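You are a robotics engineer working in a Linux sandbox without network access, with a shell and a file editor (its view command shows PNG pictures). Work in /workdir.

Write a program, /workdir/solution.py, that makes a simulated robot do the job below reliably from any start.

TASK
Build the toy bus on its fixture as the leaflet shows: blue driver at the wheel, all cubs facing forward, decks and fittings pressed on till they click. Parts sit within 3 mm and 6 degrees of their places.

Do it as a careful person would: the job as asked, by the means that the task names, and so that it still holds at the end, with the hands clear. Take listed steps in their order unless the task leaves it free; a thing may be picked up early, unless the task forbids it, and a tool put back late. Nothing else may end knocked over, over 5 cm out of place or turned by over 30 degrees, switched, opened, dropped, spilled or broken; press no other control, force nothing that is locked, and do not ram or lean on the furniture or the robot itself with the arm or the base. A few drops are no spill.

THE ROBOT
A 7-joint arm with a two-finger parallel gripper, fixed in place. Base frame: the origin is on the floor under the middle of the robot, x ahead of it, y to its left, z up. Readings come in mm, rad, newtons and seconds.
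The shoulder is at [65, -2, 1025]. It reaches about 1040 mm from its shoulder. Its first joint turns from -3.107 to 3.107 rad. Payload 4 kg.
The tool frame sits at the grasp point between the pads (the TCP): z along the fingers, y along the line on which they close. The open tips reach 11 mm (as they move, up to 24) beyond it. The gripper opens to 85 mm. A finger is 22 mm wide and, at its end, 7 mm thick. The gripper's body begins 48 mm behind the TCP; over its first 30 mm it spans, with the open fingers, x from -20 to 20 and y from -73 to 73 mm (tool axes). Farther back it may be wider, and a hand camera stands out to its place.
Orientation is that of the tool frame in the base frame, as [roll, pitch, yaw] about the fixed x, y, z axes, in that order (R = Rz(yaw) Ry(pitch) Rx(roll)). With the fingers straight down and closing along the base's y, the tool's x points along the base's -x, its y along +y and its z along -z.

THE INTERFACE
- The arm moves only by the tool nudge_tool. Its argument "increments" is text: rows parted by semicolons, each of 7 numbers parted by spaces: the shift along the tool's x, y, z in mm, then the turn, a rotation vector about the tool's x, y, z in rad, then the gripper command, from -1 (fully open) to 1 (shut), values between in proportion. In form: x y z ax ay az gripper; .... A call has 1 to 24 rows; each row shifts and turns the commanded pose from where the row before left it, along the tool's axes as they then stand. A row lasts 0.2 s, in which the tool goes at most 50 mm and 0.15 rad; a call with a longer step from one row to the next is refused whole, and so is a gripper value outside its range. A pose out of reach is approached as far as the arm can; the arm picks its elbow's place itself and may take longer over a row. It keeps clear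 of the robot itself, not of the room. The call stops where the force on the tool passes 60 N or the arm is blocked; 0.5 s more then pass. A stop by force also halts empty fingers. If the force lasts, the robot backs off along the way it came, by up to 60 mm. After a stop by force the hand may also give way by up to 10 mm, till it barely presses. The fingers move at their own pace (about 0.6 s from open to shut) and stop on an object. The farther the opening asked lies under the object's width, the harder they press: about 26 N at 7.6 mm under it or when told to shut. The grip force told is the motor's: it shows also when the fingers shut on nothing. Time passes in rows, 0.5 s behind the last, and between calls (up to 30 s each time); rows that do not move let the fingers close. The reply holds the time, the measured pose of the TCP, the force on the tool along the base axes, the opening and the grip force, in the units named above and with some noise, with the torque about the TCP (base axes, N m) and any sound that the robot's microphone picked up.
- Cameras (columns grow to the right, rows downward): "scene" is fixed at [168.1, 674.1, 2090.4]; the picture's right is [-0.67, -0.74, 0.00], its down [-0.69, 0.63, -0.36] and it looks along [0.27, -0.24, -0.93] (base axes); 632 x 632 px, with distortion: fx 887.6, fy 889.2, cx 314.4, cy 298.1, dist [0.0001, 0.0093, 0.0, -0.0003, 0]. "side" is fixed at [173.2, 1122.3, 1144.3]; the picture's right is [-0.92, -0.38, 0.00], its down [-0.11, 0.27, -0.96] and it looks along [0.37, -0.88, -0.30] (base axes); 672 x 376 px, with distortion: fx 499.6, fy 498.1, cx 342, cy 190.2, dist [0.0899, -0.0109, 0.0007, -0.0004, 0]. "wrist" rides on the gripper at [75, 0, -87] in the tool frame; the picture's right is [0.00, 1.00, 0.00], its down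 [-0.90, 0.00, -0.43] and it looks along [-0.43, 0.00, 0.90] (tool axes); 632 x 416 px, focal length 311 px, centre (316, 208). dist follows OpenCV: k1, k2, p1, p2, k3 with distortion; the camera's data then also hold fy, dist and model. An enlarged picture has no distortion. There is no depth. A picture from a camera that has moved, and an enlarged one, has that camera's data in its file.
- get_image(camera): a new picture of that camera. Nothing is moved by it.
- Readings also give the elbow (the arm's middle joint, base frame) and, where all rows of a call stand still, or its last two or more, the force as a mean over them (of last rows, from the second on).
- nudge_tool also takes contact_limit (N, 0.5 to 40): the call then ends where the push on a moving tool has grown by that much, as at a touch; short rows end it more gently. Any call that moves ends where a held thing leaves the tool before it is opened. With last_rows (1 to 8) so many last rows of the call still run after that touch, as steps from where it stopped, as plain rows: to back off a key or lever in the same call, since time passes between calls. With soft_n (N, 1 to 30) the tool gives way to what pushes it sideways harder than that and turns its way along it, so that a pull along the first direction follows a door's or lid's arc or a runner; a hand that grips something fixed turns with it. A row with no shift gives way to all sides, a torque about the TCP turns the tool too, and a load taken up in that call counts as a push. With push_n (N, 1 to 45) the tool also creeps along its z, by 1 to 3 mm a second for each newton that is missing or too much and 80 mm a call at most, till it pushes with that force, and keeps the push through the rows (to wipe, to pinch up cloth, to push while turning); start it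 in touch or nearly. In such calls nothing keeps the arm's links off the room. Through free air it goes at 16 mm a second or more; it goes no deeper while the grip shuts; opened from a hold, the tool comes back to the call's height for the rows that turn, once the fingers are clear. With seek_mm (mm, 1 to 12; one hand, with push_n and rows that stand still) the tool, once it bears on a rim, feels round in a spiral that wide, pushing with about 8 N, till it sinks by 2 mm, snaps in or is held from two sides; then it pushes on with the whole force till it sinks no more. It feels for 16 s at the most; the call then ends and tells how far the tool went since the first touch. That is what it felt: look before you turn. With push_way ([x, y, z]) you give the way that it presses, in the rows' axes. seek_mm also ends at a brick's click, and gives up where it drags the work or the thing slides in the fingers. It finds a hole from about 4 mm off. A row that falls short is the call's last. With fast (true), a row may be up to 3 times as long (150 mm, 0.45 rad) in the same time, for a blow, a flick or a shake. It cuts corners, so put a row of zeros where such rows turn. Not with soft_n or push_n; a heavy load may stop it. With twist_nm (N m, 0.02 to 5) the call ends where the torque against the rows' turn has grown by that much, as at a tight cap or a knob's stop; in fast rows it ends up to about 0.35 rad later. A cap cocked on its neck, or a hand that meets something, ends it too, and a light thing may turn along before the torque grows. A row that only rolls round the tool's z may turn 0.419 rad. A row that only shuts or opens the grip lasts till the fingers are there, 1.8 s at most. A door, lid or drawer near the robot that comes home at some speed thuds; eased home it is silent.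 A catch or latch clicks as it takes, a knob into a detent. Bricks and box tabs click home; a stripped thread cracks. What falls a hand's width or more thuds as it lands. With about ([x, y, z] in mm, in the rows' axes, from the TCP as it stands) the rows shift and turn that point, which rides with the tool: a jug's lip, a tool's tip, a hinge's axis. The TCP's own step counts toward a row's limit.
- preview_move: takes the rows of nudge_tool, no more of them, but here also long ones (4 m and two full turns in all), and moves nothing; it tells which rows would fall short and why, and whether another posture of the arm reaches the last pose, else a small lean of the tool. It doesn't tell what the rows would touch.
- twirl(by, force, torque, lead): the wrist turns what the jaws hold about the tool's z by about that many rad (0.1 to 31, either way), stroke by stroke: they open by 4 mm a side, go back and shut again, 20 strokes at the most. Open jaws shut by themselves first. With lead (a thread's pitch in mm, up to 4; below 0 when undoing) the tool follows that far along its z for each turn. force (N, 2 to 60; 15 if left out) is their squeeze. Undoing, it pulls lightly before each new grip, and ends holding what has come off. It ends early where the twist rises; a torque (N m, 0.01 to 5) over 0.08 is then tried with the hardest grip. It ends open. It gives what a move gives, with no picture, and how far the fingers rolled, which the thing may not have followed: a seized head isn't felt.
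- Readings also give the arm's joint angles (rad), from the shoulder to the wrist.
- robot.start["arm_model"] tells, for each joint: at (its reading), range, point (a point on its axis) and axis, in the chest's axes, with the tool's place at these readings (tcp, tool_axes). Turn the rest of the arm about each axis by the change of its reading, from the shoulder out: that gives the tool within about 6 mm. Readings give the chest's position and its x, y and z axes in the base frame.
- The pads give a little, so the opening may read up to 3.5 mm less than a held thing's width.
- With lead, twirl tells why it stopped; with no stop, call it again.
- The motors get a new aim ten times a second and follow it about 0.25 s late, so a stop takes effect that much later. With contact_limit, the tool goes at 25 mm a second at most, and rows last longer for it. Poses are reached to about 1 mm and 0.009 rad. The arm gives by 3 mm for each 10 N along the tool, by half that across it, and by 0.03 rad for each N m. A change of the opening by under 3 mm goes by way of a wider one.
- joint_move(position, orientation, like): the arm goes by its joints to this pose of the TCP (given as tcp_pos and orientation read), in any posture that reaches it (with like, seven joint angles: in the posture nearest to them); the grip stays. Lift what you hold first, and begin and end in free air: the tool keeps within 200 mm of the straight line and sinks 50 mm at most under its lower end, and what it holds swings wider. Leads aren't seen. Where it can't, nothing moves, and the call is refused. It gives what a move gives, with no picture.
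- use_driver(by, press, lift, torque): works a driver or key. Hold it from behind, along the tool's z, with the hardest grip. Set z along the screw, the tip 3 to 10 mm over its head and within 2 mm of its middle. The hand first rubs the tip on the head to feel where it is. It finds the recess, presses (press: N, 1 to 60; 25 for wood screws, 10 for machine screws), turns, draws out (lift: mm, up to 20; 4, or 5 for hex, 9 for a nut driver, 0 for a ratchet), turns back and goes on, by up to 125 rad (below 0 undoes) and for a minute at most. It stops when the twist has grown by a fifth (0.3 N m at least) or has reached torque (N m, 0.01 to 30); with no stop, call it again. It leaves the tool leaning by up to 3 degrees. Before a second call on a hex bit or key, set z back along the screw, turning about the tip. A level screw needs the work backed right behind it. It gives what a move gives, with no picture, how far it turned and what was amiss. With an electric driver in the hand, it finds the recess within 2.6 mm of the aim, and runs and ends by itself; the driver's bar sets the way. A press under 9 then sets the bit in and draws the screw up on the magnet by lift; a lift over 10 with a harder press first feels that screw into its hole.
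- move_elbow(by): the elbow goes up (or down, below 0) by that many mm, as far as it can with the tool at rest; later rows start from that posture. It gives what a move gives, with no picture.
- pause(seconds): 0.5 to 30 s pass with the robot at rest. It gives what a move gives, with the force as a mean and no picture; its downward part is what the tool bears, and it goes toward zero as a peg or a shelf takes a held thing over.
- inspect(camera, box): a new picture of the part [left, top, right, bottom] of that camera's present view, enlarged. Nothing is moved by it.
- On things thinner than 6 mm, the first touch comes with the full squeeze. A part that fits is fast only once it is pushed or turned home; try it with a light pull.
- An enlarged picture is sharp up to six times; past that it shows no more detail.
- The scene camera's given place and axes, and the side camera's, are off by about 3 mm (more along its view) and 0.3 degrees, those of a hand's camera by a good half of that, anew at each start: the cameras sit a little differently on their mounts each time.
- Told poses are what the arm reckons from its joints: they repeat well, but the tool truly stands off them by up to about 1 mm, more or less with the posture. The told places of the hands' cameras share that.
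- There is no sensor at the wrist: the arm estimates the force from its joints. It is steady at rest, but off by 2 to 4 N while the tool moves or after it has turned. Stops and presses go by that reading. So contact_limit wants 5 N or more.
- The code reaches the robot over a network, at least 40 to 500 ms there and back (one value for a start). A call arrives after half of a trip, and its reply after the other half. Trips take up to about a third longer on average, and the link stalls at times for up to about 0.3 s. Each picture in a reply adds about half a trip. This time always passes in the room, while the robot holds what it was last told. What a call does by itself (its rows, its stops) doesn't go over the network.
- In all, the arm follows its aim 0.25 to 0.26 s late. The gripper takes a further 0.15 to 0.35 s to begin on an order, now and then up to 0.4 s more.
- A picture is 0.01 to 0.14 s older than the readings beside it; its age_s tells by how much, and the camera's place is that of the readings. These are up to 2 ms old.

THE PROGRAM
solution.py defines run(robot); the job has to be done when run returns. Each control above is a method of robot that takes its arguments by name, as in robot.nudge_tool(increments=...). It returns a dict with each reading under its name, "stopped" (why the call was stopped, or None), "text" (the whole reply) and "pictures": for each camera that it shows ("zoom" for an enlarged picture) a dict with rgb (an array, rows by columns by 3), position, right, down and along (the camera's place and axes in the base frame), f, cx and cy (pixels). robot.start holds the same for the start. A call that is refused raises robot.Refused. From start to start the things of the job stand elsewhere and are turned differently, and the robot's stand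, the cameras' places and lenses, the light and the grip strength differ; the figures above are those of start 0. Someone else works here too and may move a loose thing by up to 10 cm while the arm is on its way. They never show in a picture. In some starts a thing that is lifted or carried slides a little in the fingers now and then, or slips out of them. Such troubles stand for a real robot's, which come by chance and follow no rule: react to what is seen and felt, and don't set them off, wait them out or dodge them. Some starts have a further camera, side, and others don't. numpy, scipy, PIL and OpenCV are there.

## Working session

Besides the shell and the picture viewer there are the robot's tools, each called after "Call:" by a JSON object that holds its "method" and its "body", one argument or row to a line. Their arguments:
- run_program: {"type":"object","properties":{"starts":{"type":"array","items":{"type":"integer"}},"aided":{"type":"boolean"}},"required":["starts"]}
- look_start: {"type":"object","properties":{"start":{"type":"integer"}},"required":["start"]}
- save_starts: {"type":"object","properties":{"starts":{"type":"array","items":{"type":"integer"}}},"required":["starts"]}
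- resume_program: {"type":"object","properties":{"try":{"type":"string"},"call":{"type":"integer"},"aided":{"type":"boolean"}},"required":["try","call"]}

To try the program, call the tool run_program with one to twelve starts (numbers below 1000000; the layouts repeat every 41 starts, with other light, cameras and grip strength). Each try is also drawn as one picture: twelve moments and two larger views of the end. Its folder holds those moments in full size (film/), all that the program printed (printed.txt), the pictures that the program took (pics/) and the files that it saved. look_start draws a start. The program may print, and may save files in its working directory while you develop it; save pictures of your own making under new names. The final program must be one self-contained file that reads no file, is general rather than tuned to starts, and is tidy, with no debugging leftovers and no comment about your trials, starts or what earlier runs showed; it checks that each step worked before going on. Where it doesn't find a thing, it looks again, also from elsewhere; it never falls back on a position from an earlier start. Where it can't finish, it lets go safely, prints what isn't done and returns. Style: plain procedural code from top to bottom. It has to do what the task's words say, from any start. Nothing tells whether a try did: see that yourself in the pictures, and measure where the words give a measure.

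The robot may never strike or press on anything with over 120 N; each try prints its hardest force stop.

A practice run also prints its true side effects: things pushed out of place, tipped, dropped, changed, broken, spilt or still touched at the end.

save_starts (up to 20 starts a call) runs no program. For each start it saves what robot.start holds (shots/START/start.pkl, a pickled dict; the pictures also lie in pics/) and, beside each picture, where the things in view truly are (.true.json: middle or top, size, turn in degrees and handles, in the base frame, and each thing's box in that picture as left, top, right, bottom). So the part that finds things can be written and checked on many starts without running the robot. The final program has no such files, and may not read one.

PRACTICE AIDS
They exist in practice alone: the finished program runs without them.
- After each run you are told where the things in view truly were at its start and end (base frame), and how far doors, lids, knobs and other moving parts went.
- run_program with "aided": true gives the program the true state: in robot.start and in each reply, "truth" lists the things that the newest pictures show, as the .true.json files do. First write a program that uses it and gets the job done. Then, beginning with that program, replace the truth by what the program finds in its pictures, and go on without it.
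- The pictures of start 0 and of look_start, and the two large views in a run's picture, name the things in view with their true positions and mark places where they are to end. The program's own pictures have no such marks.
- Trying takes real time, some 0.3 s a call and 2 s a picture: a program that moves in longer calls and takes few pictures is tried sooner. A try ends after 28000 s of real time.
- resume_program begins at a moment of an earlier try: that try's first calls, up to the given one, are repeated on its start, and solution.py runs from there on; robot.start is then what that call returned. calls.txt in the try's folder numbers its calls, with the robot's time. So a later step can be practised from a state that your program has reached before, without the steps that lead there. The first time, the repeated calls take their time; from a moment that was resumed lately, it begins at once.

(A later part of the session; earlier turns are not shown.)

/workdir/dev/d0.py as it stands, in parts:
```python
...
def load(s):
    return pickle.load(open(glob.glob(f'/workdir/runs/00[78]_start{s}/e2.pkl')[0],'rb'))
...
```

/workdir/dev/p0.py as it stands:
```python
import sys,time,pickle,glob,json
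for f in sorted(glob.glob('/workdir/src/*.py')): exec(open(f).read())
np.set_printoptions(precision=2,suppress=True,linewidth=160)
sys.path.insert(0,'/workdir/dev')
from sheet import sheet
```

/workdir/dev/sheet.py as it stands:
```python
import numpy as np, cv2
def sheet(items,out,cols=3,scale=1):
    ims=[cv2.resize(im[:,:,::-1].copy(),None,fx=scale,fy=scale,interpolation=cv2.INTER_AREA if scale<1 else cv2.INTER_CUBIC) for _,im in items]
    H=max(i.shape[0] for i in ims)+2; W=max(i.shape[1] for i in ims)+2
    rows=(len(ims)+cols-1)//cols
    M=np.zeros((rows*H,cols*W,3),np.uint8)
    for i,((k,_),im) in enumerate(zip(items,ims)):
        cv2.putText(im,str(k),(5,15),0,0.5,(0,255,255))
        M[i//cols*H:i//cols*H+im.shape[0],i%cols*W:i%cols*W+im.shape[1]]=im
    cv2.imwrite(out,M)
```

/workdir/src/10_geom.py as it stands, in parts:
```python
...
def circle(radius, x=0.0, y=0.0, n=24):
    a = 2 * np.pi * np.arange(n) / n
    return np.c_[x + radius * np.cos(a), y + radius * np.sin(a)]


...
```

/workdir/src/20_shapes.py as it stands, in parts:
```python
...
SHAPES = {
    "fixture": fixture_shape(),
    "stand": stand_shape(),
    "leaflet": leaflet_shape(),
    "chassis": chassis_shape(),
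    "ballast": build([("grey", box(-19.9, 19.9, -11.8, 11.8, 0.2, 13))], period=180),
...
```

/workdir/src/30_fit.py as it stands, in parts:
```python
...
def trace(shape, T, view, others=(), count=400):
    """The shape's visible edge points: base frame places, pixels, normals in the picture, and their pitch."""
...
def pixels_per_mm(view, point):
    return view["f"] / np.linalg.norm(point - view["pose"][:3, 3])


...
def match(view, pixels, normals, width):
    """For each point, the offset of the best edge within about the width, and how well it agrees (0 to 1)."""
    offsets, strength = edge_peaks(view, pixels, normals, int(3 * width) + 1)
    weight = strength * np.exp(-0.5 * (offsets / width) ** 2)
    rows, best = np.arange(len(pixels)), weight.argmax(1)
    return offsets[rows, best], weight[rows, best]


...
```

```bash
cd /workdir; grep -v "look_over\|reach_for\|heard: snap$" runs/011_start17/printed.txt | grep -v "^    [0-2] dz" | sed 's/ r \[.*\] F/ F/; s/ w [0-9.]* *$//' | cut -c1-150 | head -230
```

```text
mount [-0.96  0.65  2.23  0.    0.19  0.03] table 741.20 fixture [600.83 139.93 741.2 ] -89.91
STEP 0 ('chassis', None, 'fixture', (0, 0, 15.7)) call 21 t=31 cpu 12 J [ -6.  47. -39.  76.  30.  68. 114.]
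  pick chassis [498.74 456.26 741.76] yaw 122.1 tilt 0 w 52 64 room 6.0 to [600.83 139.93 756.9 ] {}
  held w=52.1 f=20.8
  fit[35] look_in_hand chassis a=0.46 d= [ 0.15  0.29  0.23  2.07 -0.1   0.03]
  first short 0.0 J [ -0.  52. -27.  83.  28.  50.  55.]
    3 dz 1.1 xy -0.7 -0.4 F [-3.1 -1.3  4.3]
    4 dz 1.1 xy -0.7 -0.4 F [-1.9 -1.4  6.3]
    back dz 1.2 xy -0.7 -0.4 F [-2.3 -0.7  1.8]
  fit[52] fit_on chassis a=0.63 d= [ 0.52  0.25  0.58  0.21 -0.38  0.14]
  fit[52] fit_on fixture a=0.85 d= [ 0.03 -0.07  0.    0.    0.    0.05]
  VERIFY [-0.29  0.59  0.58  0.38  0.21  0.14] rel [-0.36  0.56 16.28]
STEP 1 ('ballast', None, 'chassis', (0, 0, 8)) call 52 t=79 cpu 13 J [ 21.  43.  12.  78.  -9.  61. -83.]
  pick ballast [485.44  37.52 741.14] yaw 13.4 tilt 0 w 23.8 35.8 room 6.1 to [601.42 140.22 764.9 ] {}
  held w=24.0 f=20.9
  fit[66] look_in_hand ballast a=0.67 d= [-0.3  -0.2  -0.02  0.35  1.08  0.18]
  first short 0.0 J [ -1.  53. -31.  80.  31.  56.  53.]
    3 dz 0.6 xy 0.4 0.3 F [-1.6  1.   2.2]
    4 dz 0.4 xy 0.4 0.3 F [-1.4  1.4  5. ]
    5 dz 0.4 xy 0.4 0.3 F [-4.1  1.1  7.4]
    6 dz 0.3 xy 0.6 0.3 F [-2.8  0.8  7.8]
    7 dz 0.1 xy 0.6 0.2 F [-5.3  0.4  9.7]
    8 dz -0.2 xy 0.5 0.2 F [-4.2  1.1 10.6]
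    9 dz -0.2 xy 0.6 0.2 F [-4.7  1.4 12.7]
    back dz -0.1 xy 0.2 0.4 F [-0.7  1.9  1. ]
  fit[87] fit_on ballast a=0.82 d= [ 0.26 -0.61  0.32 -0.54  2.01  0.07]
  fit[87] fit_on chassis a=0.54 d= [-0.09 -0.21  0.13  0.   -0.   -0.01]
  VERIFY [-0.67 -0.03  0.33  2.01  0.53  0.07] rel [0.46 0.12 8.2 ]
STEP 2 ('wheel set', None, 'chassis', (-52, 0, -5)) call 87 t=126 cpu 14 J [ 19.  44.   9.  78.  -7.  58. -84.]
  pick wheel set [515.61 -64.26 744.47] yaw 90.0 tilt 0 w 75.8 85.0 room 4.6 to [601.21 192.22 751.9 ] {}
  held w=76.1 f=21.4
  fit[103] look_in_hand wheel set a=0.61 d= [ 0.2  -0.12  0.28 -0.23 -1.61 -0.22]
  first short 0.0 J [  3.  56. -32.  77.  30.  55.  50.]
    3 dz 0.6 xy 0.1 -0.5 F [0.4 0.2 0.2]
    4 dz 0.2 xy -0.0 -0.3 F [ 0.3 -0.1  1. ]
    5 dz 0.1 xy -0.1 0.1 F [ 0.5 -0.4  3. ]
    6 dz 0.1 xy -0.2 0.1 F [-0.7 -0.9  5.2]
    7 dz 0.1 xy -0.4 0.2 F [-0.3 -0.3  5.4]
    8 dz 0.0 xy -0.4 0.3 F [-1.2 -0.4  7.1]
    9 dz -0.1 xy -0.5 0.4 F [-3.1 -0.8 11.7]
    10 dz -0.1 xy -0.5 0.3 F [-2.9 -0.1 12.2]
    11 dz -0.2 xy -0.6 0.4 F [-3.8 -0.8 14.3]
    back dz 0.0 xy -0.1 -0.7 F [ 0.3  1.4 -0.7]
  fit[128] fit_on wheel set a=0.66 d= [-0.06 -0.54  0.34 -0.14 -0.04 -0.14]
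  fit[128] fit_on chassis a=0.53 d= [ 0.02 -0.18  0.53  0.    0.    0.19]
  VERIFY [ 0.59 -0.05  0.34  0.04 -0.14 -0.14] rel [-51.59   0.11  -5.19]
STEP 3 ('wheel set', None, 'chassis', (52, 0, -5)) call 128 t=185 cpu 15 J [ 23.  45.   6.  74.  -6.  61. -85.]
  pick wheel set [ 515.67 -126.13  744.66] yaw -90.0 tilt 0 w 75.8 85.0 room 4.6 to [601.62  88.22 751.9 ] {}
  held w=76.1 f=20.4
  fit[143] look_in_hand wheel set a=0.60 d= [ 0.27 -0.07  0.3  -0.37 -1.02 -0.43]
  first short 0.0 J [ -9.  54. -33.  82.  32.  54.  57.]
    3 dz 0.4 xy 0.3 -0.1 F [ 1.  -0.4  1.7]
    4 dz 0.2 xy 0.3 -0.2 F [0.4 0.1 4.5]
    5 dz 0.1 xy 0.4 -0.3 F [-0.5 -0.7  6.2]
    6 dz -0.0 xy 0.4 -0.4 F [-1.9 -1.1  8.2]
    7 dz -0.0 xy 0.4 -0.4 F [-2.8 -0.7 10.2]
    8 dz -0.0 xy 0.4 -0.4 F [-3.7 -0.9 12. ]
    9 dz -0.1 xy 0.4 -0.5 F [-4.6 -1.4 13.4]
    back dz 0.2 xy 0.2 -0.0 F [-0.3 -1.1 -0.2]
  fit[166] fit_on wheel set a=0.71 d= [ 0.66 -0.38  0.22 -0.06 -0.08 -0.37]
  fit[166] fit_on chassis a=0.60 d= [-0.35 -0.04  0.18  0.   -0.   -0.06]
  VERIFY [-0.41 -0.69  0.22 -0.08  0.06 -0.37] rel [52.36  1.09 -4.96]
STEP 4 ('lower deck', None, 'chassis', (0, 0, 8)) call 166 t=242 cpu 16 J [ 14.  42.   8.  80.  -7.  58. -84.]
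  pick lower deck [613.46 429.28 741.2 ] yaw -90.3 tilt 0 w 52 64 room 6.0 to [601.42 140.22 764.9 ] {}
  held w=52.1 f=21.1
  fit[180] look_in_hand lower deck a=0.57 d= [-0.27 -0.5   0.2  -0.13 -0.13  0.06]
  first short 0.0 J [ -4.  54. -35.  79.  33.  57.  52.]
    3 dz 1.3 xy 0.3 -0.7 F [0.  0.8 2.6]
    4 dz 0.1 xy 0.3 -0.7 F [-1.4  0.4  4.1] w 52.1 snap
    5 dz 0.1 xy 0.2 -0.7 F [-3.3 -0.5  6.3]
    back dz 0.1 xy 0.2 -0.7 F [-2.5  0.   2.7]
  fit[199] fit_on lower deck a=0.60 d= [ 0.04 -0.49  0.27  0.28  0.37 -0.01]
  fit[199] fit_on chassis a=0.00 d= [0. 0. 0. 0. 0. 0.]
  VERIFY [ 0.39 -0.09  0.27 -0.37  0.28 -0.01] rel [ 0.39 -0.09  8.27]
STEP 5 ('steering wheel', None, 'lower deck', (41, 0, 30)) call 199 t=288 cpu 17 J [ 16.  42.   3.  76.  -2.  63. -88.]
  pick steering wheel [470.92 182.14 741.61] yaw 116.0 tilt 0 w 19 31 room 6.0 to [601.49  98.83 794.9 ] {}
  held w=18.5 f=20.7
  fit[213] look_in_hand steering wheel a=0.82 d= [-0.42  0.58  0.01 -0.06 -0.52  1.11]
  first short 0.0 J [  1.  45. -17.  82.  15.  54. -21.]
    3 dz 1.0 xy 0.2 0.0 F [0.8 0.9 0.7]
    4 dz 0.3 xy 0.7 -0.2 F [-1.9  0.8  3. ] w 18.5 snap
    5 dz 0.3 xy 0.4 -0.3 F [-2.7  0.3  5.4]
    6 dz 0.2 xy 0.5 -0.3 F [-2.   0.4  6.6]
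    back dz 0.3 xy 0.5 -0.3 F [0.6 1.8 0. ]
  fit[231] fit_on steering wheel a=0.91 d= [-0.19  0.29  0.95 -0.07 -0.15  0.18]
  fit[231] fit_on lower deck a=0.71 d= [-0.22  0.31  0.26 -0.   -0.    0.03]
  VERIFY [ 0.29 -0.16  0.95 -0.01  0.16  0.18] rel [41.02  0.03 30.69]
STEP 6 ('cub', 'green', 'lower deck', (-52, 0, 18)) call 231 t=334 cpu 18 J [  18.   41.   14.   78.  -10.   62. -126.]
  pick cub [699.36  55.71 741.4 ] yaw -162.3 tilt 0 w 25.2 37.2 room 5.7 to [601.13 191.83 782.9 ] {'blue': 0.0, 'green': 1.42, 'orange': 0.0}
  held w=25.2 f=21.5
  fit[245] look_in_hand cub a=0.65 d= [0.1  0.04 0.05 0.44 0.06 2.33]
  first short 0.0 J [  3.  52. -34.  75.  30.  62.  52.]
    3 dz 0.5 xy -0.1 -0.1 F [-1.   0.1  3.4]
    4 dz 0.4 xy -0.1 -0.1 F [-1.  -0.3  4.3]
    5 dz 0.4 xy -0.2 0.0 F [-2.5 -0.6  7.4]
    back dz 0.5 xy -0.2 -0.1 F [-1.6  0.5  2.5]
  fit[264] fit_on cub a=0.66 d= [ 0.34 -0.1   0.37  0.19 -0.13  2.58]
  fit[264] fit_on lower deck a=0.64 d= [-0.03  0.28 -0.02 -0.   -0.   -0.11]
  VERIFY [0.03 0.36 0.38 0.13 0.19 2.58] rel [-51.68   0.3   18.39]
STEP 7 ('cub', 'green', 'lower deck', (-17, 0, 18)) call 264 t=383 cpu 23 J [ 21.  43.   3.  72.  -3.  65. -87.]
  pick cub [780.4   36.06 741.5 ] yaw -1.1 tilt 12 w 25.2 37.2 room 5.7 to [601.27 156.83 782.9 ] {'blue': 0.0, 'green': 1.56, 'orange': 0.0}
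  held w=25.2 f=20.9
  fit[278] look_in_hand cub a=0.58 d= [-0.19 -0.26  0.06 -0.66 -0.14  0.76]
  first short 0.0 J [  30.   49.   13.   74.    2.   61. -110.]
    3 dz 0.7 xy 0.2 -0.2 F [0.8 0.4 1.7]
    4 dz 0.6 xy 0.1 -0.2 F [0.5 0.2 3.4]
    5 dz 0.6 xy 0.1 -0.1 F [-0.3  0.1  4.9]
    6 dz 0.5 xy 0.1 -0.0 F [-0.4  0.3  7.3]
    back dz 0.7 xy -0.1 -0.2 F [1.4 0.5 1.3]
  fit[296] fit_on cub a=0.64 d= [ 0.45  0.26  0.82  0.14 -0.11  0.84]
  fit[296] fit_on lower deck a=0.59 d= [0.02 0.03 0.42 0.   0.   0.05]
  VERIFY [-0.31  0.48  0.83  0.11  0.14  0.84] rel [-17.28   0.48  18.4 ]
STEP 8 ('cub', 'blue', 'lower deck', (18, 0, 18)) call 296 t=432 cpu 26 J [ -4.  49. -41.  73.  31.  69.  69.]
  pick cub [697.16 157.87 741.25] yaw 95.4 tilt 0 w 25.2 37.2 room 5.7 to [601.4  121.83 782.9 ] {'blue': 1.61, 'green': 0.0, 'orange': 0.0}
  held w=25.2 f=21.2
  fit[311] look_in_hand cub a=0.61 d= [ 0.54  0.23  0.03 -0.43  0.29  4.48]
  first short 0.0 J [ -8.  53. -41.  78.  36.  63.  57.]
    3 dz 0.4 xy 0.3 -0.3 F [ 1.4 -0.7  0.2]
    4 dz 0.3 xy 0.4 -0.3 F [ 0.3 -1.3  3.6]
    5 dz 0.2 xy 0.3 -0.2 F [-0.1 -1.2  4.9]
    6 dz 0.1 xy 0.1 -0.1 F [-1.  -1.3  6.7]
    back dz 0.3 xy 0.0 -0.1 F [ 0.5 -1.4  1.8]
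  fit[329] fit_on cub a=0.68 d= [ 0.09  0.01  0.51  0.38 -0.12  4.44]
  fit[329] fit_on lower deck a=0.69 d= [-0.22  0.25  0.17 -0.   -0.   -0.01]
  VERIFY [-0.15  0.08  0.51  0.12  0.38  4.44] rel [18.11  0.3  18.34]
STEP 9 ('bonnet', None, 'lower deck', (68.5, 0, 30)) call 329 t=482 cpu 31 J [ 12.  41.  -1.  77.   1.  62. -90.]
  pick bonnet [ 409.71 -116.74  740.66] yaw -82.8 tilt 0 w 47.9 59.9 room 6.0 to [601.6   71.33 794.9 ] {}
  held w=48.0 f=20.7
  fit[343] look_in_hand bonnet a=0.67 d= [-0.03  0.22 -0.02  0.16 -1.59  0.24]
  first short 0.0 J [ 11.  45.   4.  82.  -1.  53. -97.]
    3 dz 0.4 xy -0.3 -0.3 F [-0.3  0.5  3.6]
    4 dz -0.1 xy -0.6 -0.6 F [-0.6 -0.4  5.2] w 48.0 snap
    5 dz -0.2 xy -0.7 -0.5 F [-1.5  0.4  7.7]
    back dz -0.1 xy -0.6 -0.6 F [-0.3  1.   2.5]
  fit[360] fit_on bonnet a=0.71 d= [-0.43  0.03  0.3   0.82  0.05  0.1 ]
  fit[360] fit_on lower deck a=0.73 d= [-0.21  0.24  0.66 -0.   -0.   -0.09]
  VERIFY [-0.2  -0.43  0.3  -0.04  0.82  0.1 ] rel [68.54 -0.12 29.64]
STEP 10 ('flower', None, 'bonnet', (1.4, 0, 15)) call 360 t=528 cpu 32 J [-15.  47. -43.  77.  33.  68.  66.]
  pick flower [ 664.9  -213.14  741.64] yaw 42.2 tilt 0 w 17.7 29.7 room 5.7 to [601.17  70.12 809.9 ] {}
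  held w=17.3 f=20.8
  fit[374] look_in_hand flower a=0.66 d= [-0.21 -0.11  0.02 -0.05 -0.06  0.66]
  first short 0.0 J [ -5.  45. -22.  81.  19.  58. -20.]
    3 dz 1.7 xy -0.2 -0.0 F [-0.6  0.   1.8]
    4 dz 0.7 xy 0.2 -0.2 F [-2.1  0.6  3.8] w 17.3 snap
    5 dz 0.7 xy 0.2 -0.2 F [-2.5  1.   5.8]
    6 dz 0.6 xy 0.4 -0.3 F [-2.6  0.3  7.4]
    back dz 0.8 xy 0.2 -0.1 F [-0.5  0.5  0.9]
  fit[392] fit_on flower a=0.59 d= [ 0.06 -0.16  0.64  0.09 -0.06  0.51]
  fit[392] fit_on bonnet a=0.69 d= [ 0.12 -0.06  0.1   0.    0.    0.94]
  VERIFY [-0.08 -0.13  0.64 -0.   -0.11  0.51] rel [ 1.48 -0.08 15.54]
STEP 11 ('pillar', None, 'lower deck', (-76, -19, 30)) call 392 t=575 cpu 33 J [-20.  52. -56.  77.  43.  74. 105.]
  pick pillar [653.64  20.57 741.47] yaw -0.9 tilt 0 w 11.6 23.6 room 5.8 to [582.04 215.75 794.9 ] {}
  held w=11.5 f=20.7
  fit[406] look_in_hand pillar a=0.63 d= [-0.05  0.02  0.03  0.29 -0.11  4.17]
  first short 0.0 J [ 13.  47. -18.  76.  16.  60. -59.]
    3 dz 0.7 xy -0.2 0.4 F [-0.8  1.4  3.5] w 11.5 snap
    4 dz 0.5 xy -0.2 0.3 F [-0.6  1.3  5. ]
    5 dz 0.5 xy -0.3 0.4 F [-0.7 -0.3  6.6]
    back dz 0.6 xy -0.3 0.2 F [-0.3  1.1  1.9]
  fit[425] fit_on pillar a=0.65 d= [ 0.07  0.32  0.6  -0.01 -0.02  1.27]
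  fit[425] fit_on lower deck a=0.78 d= [ 0.12  0.19  0.28  0.    0.   -0.09]
  VERIFY [-0.09  0.32  0.6  -0.   -0.03  1.27] rel [-76.1  -19.15  30.32]
STEP 12 ('pillar', None, 'lower deck', (-76, 19, 30)) call 425 t=621 cpu 35 J [ -4.  54. -59.  72.  46.  78. 105.]
  pick pillar [ 666.   -135.15  741.16] yaw -3.1 tilt 0 w 11.6 23.6 room 5.8 to [620.04 215.9  794.9 ] {}
  held w=11.3 f=21.2
  fit[439] look_in_hand pillar a=0.66 d= [0.13 0.21 0.03 0.28 0.3  6.84]
  first short 0.0 J [  5.  55. -36.  66.  31.  69.  -4.]
    3 dz 1.3 xy 0.4 -0.0 F [ 0.6 -1.1  2.1]
    4 dz 0.5 xy 0.2 0.1 F [0.  0.8 4.4] w 11.3 snap
    5 dz 0.5 xy 0.2 0.1 F [-0.2  0.6  6. ]
    6 dz 0.4 xy 0.3 0.1 F [-0.6  0.6  7.6]
    back dz 0.6 xy 0.2 0.0 F [0.1 1.6 1.3]
  fit[459] fit_on pillar a=0.63 d= [ 0.07 -0.46  1.01  0.09 -0.09  0.59]
  fit[459] fit_on lower deck a=0.62 d= [-0.3  -0.44 -0.09 -0.    0.   -0.31]
  VERIFY [-0.12 -0.42  1.01  0.03 -0.12  0.59] rel [-76.12  18.99  31.1 ]
STEP 13 ('pillar', None, 'lower deck', (44, -19, 30)) call 459 t=670 cpu 37 J [  20.   46.   -2.   63.    2.   71. -135.]
  pick pillar [ 621.67 -190.3   741.57] yaw 4.5 tilt 0 w 11.6 23.6 room 5.2 to [582.5   95.75 794.9 ] {}
  held w=11.5 f=20.6
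  fit[473] look_in_hand pillar a=0.64 d= [-0.03 -0.47  0.03 -0.68  0.3   6.17]
  first short 0.0 J [ -8.  46. -32.  84.  26.  58. -24.]
    3 dz 0.7 xy -0.7 0.1 F [-0.9 -0.8  3.6] w 11.5 snap
    4 dz 0.7 xy -0.6 0.0 F [-1.5 -0.8  5.5]
    5 dz 0.6 xy -0.6 0.0 F [-1.9 -0.4  7.7]
    back dz 0.7 xy -0.5 0.1 F [-0.4 -0.7  2.3]
  fit[492] fit_on pillar a=0.67 d= [-0.73 -0.2   0.79  0.02  0.05 -0.4 ]
  fit[492] fit_on lower deck a=0.56 d= [-0.23 -0.31  0.56  0.    0.   -0.38]
  VERIFY [-0.75  0.21  0.79  0.04  0.03 -0.4 ] rel [ 44.01 -19.23  30.23]
STEP 14 ('pillar', None, 'lower deck', (44, 19, 30)) call 492 t=719 cpu 39 J [-21.  54. -65.  79.  49.  77. 100.]
  pick pillar [ 450.95 -167.35  741.42] yaw 4.3 tilt 0 w 11.6 23.6 room 5.2 to [620.5  95.9 794.9] {}
  held w=11.5 f=20.5
  fit[506] look_in_hand pillar a=0.68 d= [-0.1   0.26  0.02 -0.22  0.2   5.23]
  first short 0.0 J [ -7.  50. -33.  74.  27.  64. -23.]
    3 dz 0.7 xy -0.3 -0.0 F [-1.5 -0.7  2.6] w 11.5 snap
    4 dz 0.7 xy -0.3 -0.0 F [-1.6 -1.   5. ]
    5 dz 0.6 xy -0.3 -0.1 F [-1.6 -1.1  6.2]
    back dz 0.7 xy -0.3 -0.0 F [-0.2 -0.2  1.4]
  fit[525] fit_on pillar a=0.61 d= [-0.44 -0.09  0.66 -0.   -0.19  0.32]
  fit[525] fit_on lower deck a=0.60 d= [-0.26  0.37  0.16 -0.   -0.   -0.13]
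  VERIFY [-0.36  0.1   0.67 -0.1  -0.16  0.32] rel [44.42 19.   30.5 ]
STEP 15 ('upper deck', None, 'lower deck', (-16, 0, 72)) call 525 t=766 cpu 40 J [   8.   42.   -2.   72.    1.   66. -135.]
  pick upper deck [699.09 292.39 741.49] yaw -93.3 tilt 0 w 52 64 room 5.9 to [601.27 155.83 836.9 ] {}
  held w=52.1 f=21.2
  fit[539] look_in_hand upper deck a=0.58 d= [-0.14  0.03  0.38  1.36  0.2  -0.16]
  first short 0.0 J [ -8.  53. -51.  76.  43.  69.  45.]
    3 dz 1.2 xy -0.1 -1.2 F [-1.1  1.4  2.6]
    4 dz 0.5 xy -0.2 -1.8 F [-1.8  1.6  4.5] w 52.1 snap
    5 dz 0.1 xy -0.2 -1.6 F [-1.8  1.6  6.4]
    back dz 0.2 xy -0.2 -1.6 F [-2.3  2.1  1.4]
  fit[558] fit_on upper deck a=0.71 d= [-0.52 -0.05  0.34  0.24 -0.    0.22]
  fit[558] fit_on lower deck a=0.92 d= [-0.29  0.38 -0.    0.   -0.   -0.08]
  VERIFY [ 0.01 -0.52  0.34  0.    0.24  0.22] rel [-15.61  -0.25  72.35]
STEP 16 ('windscreen', None, 'upper deck', (47.3, 0, 5)) call 558 t=811 cpu 42 J [  7.  40. -17.  69.  12.  72. -98.]
  pick windscreen [378.3   93.32 741.4 ] yaw 145.5 tilt 0 w 3.7 15.7 room 5.8 to [601.12 108.51 841.9 ] {}
  held w=4.1 f=17.4
  fit[572] look_in_hand windscreen a=0.60 d= [ 0.13 -0.13  0.    0.57  2.07  0.52]
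  first short 0.0 J [ -7.  48. -38.  73.  29.  70. -30.]
    3 dz 3.0 xy 0.0 -0.3 F [ 0.2 -0.8  5.4]
    4 dz 2.9 xy 0.0 -0.3 F [ 0.6 -0.5  7.9]
    5 dz 2.8 xy 0.0 -0.5 F [ 0.2 -1.   9.3]
    6 dz 2.8 xy 0.0 -0.7 F [-0.7 -1.3 10.6]
    back dz 3.1 xy 0.1 0.1 F [ 0.5 -0.8  2.6]
  fit[590] fit_on windscreen a=0.69 d= [-0.38 -0.21  2.73  0.25 -0.45  0.44]
  fit[590] fit_on upper deck a=0.74 d= [-0.19 -0.28  0.11 -0.    0.   -0.04]
  VERIFY [-0.14  0.26  2.73 -0.46 -0.24  0.44] rel [47.16 -0.04  7.63]
STEP 17 ('cub', 'orange', 'upper deck', (-39, 0, 6)) call 590 t=856 cpu 43 J [-18.  55. -70.  71.  50.  85. 102.]
  pick cub [699.4   -8.64 741.42] yaw -86.5 tilt 0 w 25.2 37.2 room 5.7 to [600.45 194.81 842.9 ] {'blue': 0.0, 'green': 0.0, 'orange': 1.55}
  held w=25.2 f=20.5
  fit[604] look_in_hand cub a=0.62 d= [ 0.49 -0.34  0.04  0.19  0.14  3.38]
  first short 0.0 J [ -6.  56. -59.  70.  47.  78.  44.]
    3 dz 0.9 xy 0.1 0.0 F [ 0.7 -1.5  1.4]
```

View /workdir/runs/011_start17/film.png

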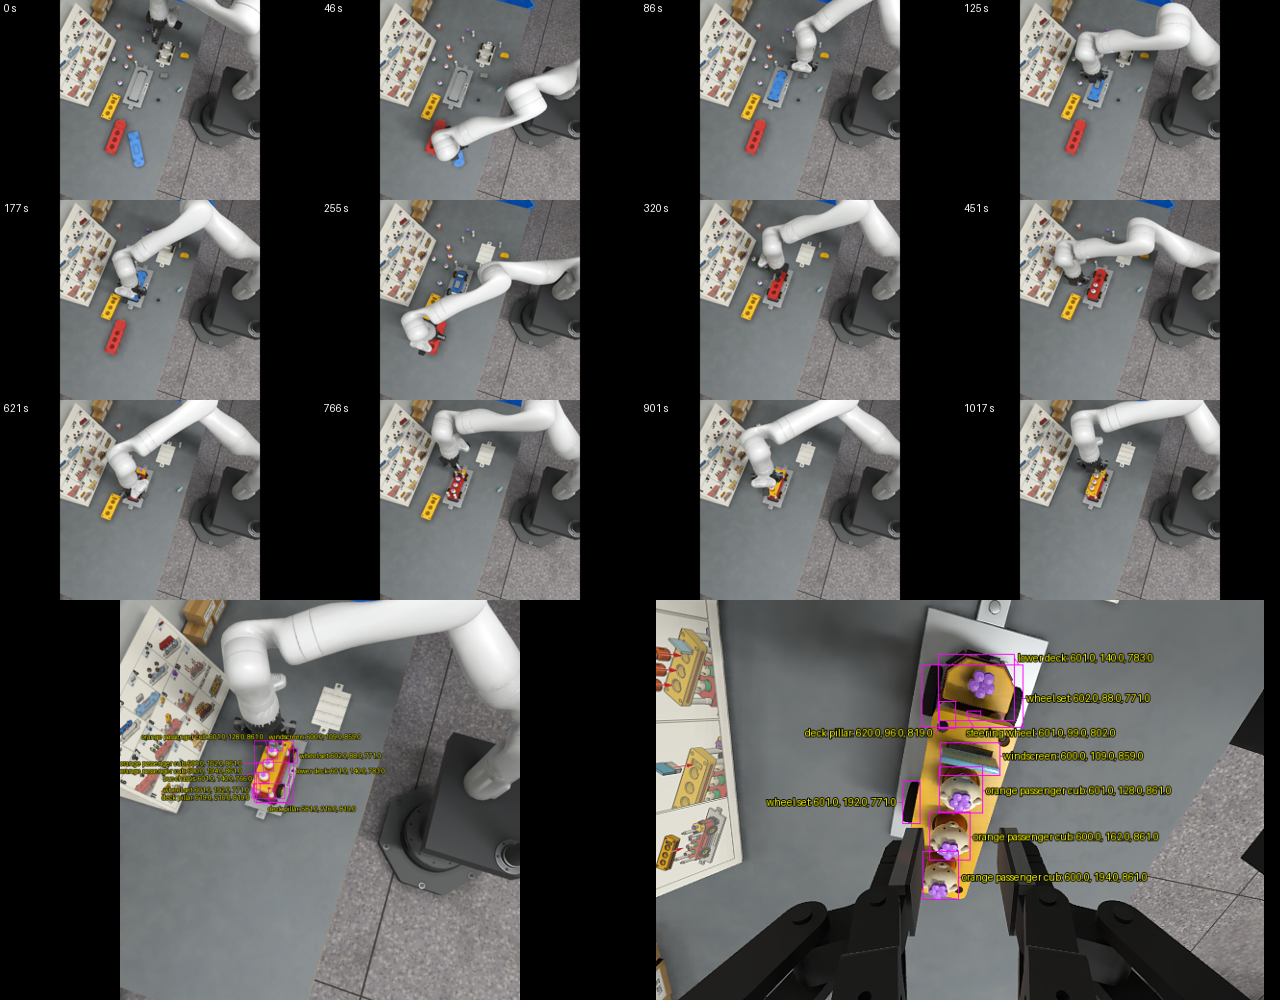

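```bash
cd /workdir; ls -l --time-style=full-iso runs/011_start17/pics/*.png | awk '{print $7,$9}' | sed -n '1p;12p;20p;40p;60p;80p;100p;$p'; ls -l --time-style=full-iso runs/011_start17/ | awk '{print $7,$9}'; sed -n '295,330p' runs/011_start17/calls.txt | tr '\n' ';'
cat > dev/v.py <<'EOF'
exec(open('/workdir/dev/p0.py').read())
def rundir(r): return glob.glob(f'/workdir/runs/{r}*')[0]
def loadlog(r):
    d=pickle.load(open(rundir(r)+'/dbg.pkl','rb')); d['dir']=rundir(r); return d
def full(d,v):
    f=glob.glob(d['dir']+'/pics/%03d_zoom.png'%v['call'])[0]
    return dict(v,rgb=cv2.imread(f)[:,:,::-1].copy())
def overlay(shape,T,v,others=(),img=None,n=700):
    im=(v['rgb'] if img is None else img).copy()
    pts,px,nr,_=trace(shape,T,v,others,n)
    if len(px)==0: return im
    off,w=match(v,px,nr,max(1,0.2*pixels_per_mm(v,T[:3,3])))
    for (a,b),ww in zip(px,w): cv2.circle(im,(int(a*16),int(b*16)),12,(0,255,0) if ww>0.4 else (255,255,0),-1,cv2.LINE_AA,4)
    return im
def near_of(e): return [(SHAPES[k],T) for k,T in e['near']]
def show(d,es,out='/workdir/dev/m1.png',cols=3,scale=0.7,key='T'):
    it=[]
    for e in es:
        for v in e['views']: it.append(('%d %s %s %.2f'%(v['call'],e['who'],e['kind'],e['a']),overlay(SHAPES[e['kind']],e[key],full(d,v),near_of(e))))
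    sheet(it,out,cols,scale)
EOF
python3 - <<'EOF'
exec(open('/workdir/dev/v.py').read())
d=loadlog('011')
show(d,[e for e in d['log'] if e['who']=='look_in_hand' and e['kind']=='cub'],scale=0.75)
EOF
```

```text
00:00:00.000000000 runs/011_start17/pics/000_scene.png
00:00:00.000000000 runs/011_start17/pics/010_zoom.png
00:00:00.000000000 runs/011_start17/pics/030_zoom.png
00:00:00.000000000 runs/011_start17/pics/169_zoom.png
00:00:00.000000000 runs/011_start17/pics/300_zoom.png
00:00:00.000000000 runs/011_start17/pics/407_zoom.png
00:00:00.000000000 runs/011_start17/pics/520_zoom.png
00:00:00.000000000 runs/011_start17/pics/754_zoom.png
 
00:00:00.000000000 calls.txt
00:43:06.069457527 dbg.pkl
00:43:51.201459685 film
00:00:00.000000000 film.png
00:43:05.680759880 pics
00:43:06.061457527 printed.txt
00:21:06.880438408 solution.py
295 432.1 s nudge_tool;296 432.2 s inspect;297 434.0 s nudge_tool;298 434.1 s inspect;299 439.6 s nudge_tool;300 440.4 s nudge_tool;301 440.5 s inspect;302 445.3 s nudge_tool;303 446.7 s nudge_tool;304 446.8 s inspect;305 447.9 s nudge_tool;306 451.4 s nudge_tool;307 452.7 s nudge_tool;308 453.7 s nudge_tool;309 459.2 s nudge_tool;310 460.6 s nudge_tool;311 460.7 s inspect;312 461.8 s nudge_tool;313 464.8 s nudge_tool;314 465.8 s nudge_tool;315 466.6 s nudge_tool;316 467.4 s nudge_tool;317 468.2 s nudge_tool;318 469.0 s nudge_tool;319 469.8 s nudge_tool;320 470.6 s nudge_tool;321 471.4 s nudge_tool;322 472.2 s nudge_tool;323 473.4 s nudge_tool;324 474.4 s nudge_tool;325 475.8 s nudge_tool;326 475.9 s inspect;327 481.4 s nudge_tool;328 482.2 s nudge_tool;329 482.3 s inspect;330 485.2 s nudge_tool;Traceback (most recent call last):
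  File "<stdin>", line 3, in <module>
  File "<string>", line 19, in show
  File "<string>", line 6, in full
IndexError: list index out of range
```

View /workdir/dev/m1.png

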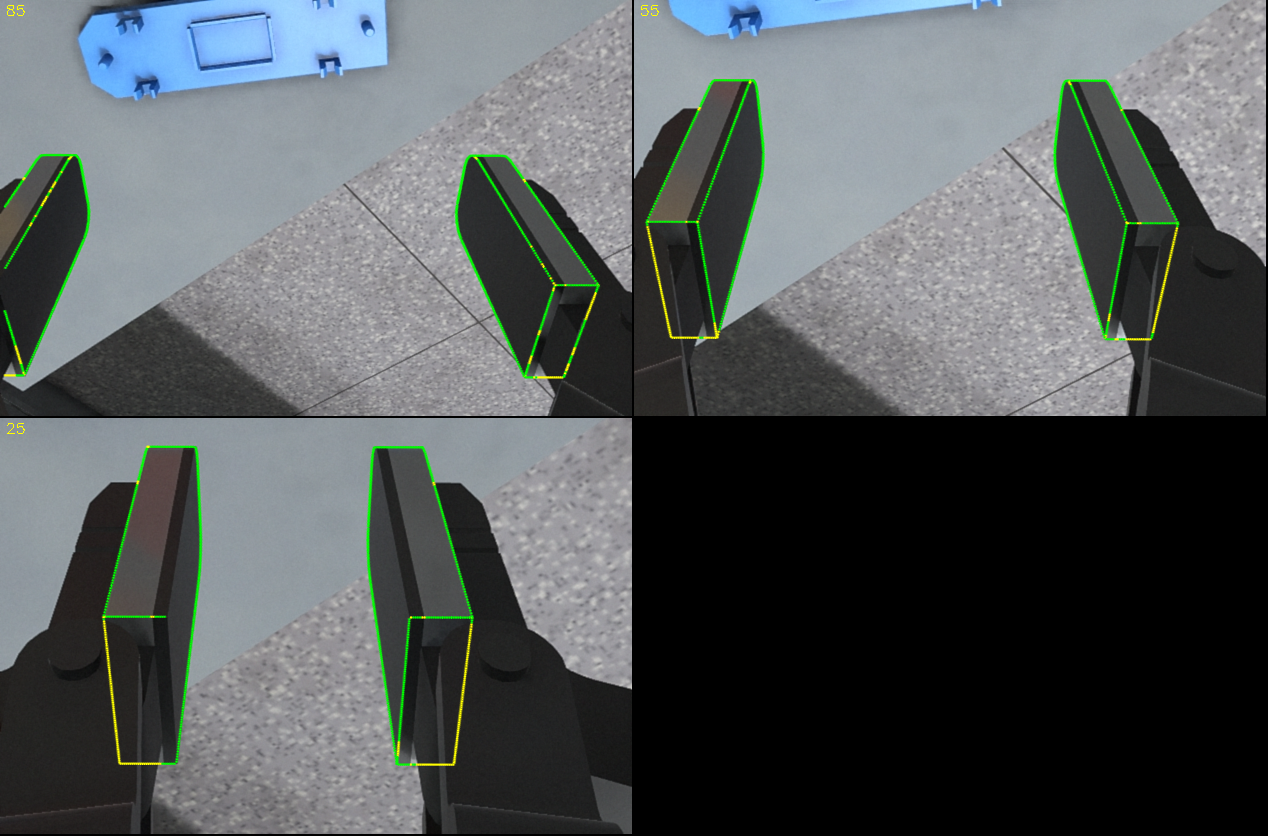

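```bash
cd /workdir; python3 - <<'EOF'
p='dev/v.py'; s=open(p).read()
s=s.replace("""    f=glob.glob(d['dir']+'/pics/%03d_zoom.png'%v['call'])[0]
""","""    if 'files' not in d:
        fs=sorted(glob.glob(d['dir']+'/pics/*_zoom.png'),key=lambda f:int(f.split('/')[-1].split('_')[0]))
        d['files']=[(f,json.load(open(f[:-3]+'json'))) for f in fs]
    f=min(d['files'],key=lambda x:np.abs(np.array(x[1]['position'])-v['told'][:3,3]).sum()+abs(x[1]['f']-v['f'])+abs(x[1]['cx']-0.5-v['centre'][0]))[0]
""")
open(p,'w').write(s)
EOF
python3 - <<'EOF'
exec(open('/workdir/dev/v.py').read())
d=loadlog('011')
show(d,[e for e in d['log'] if e['who']=='look_in_hand' and e['kind']=='cub'],scale=0.75)
EOF
```

```text
(no output)
```

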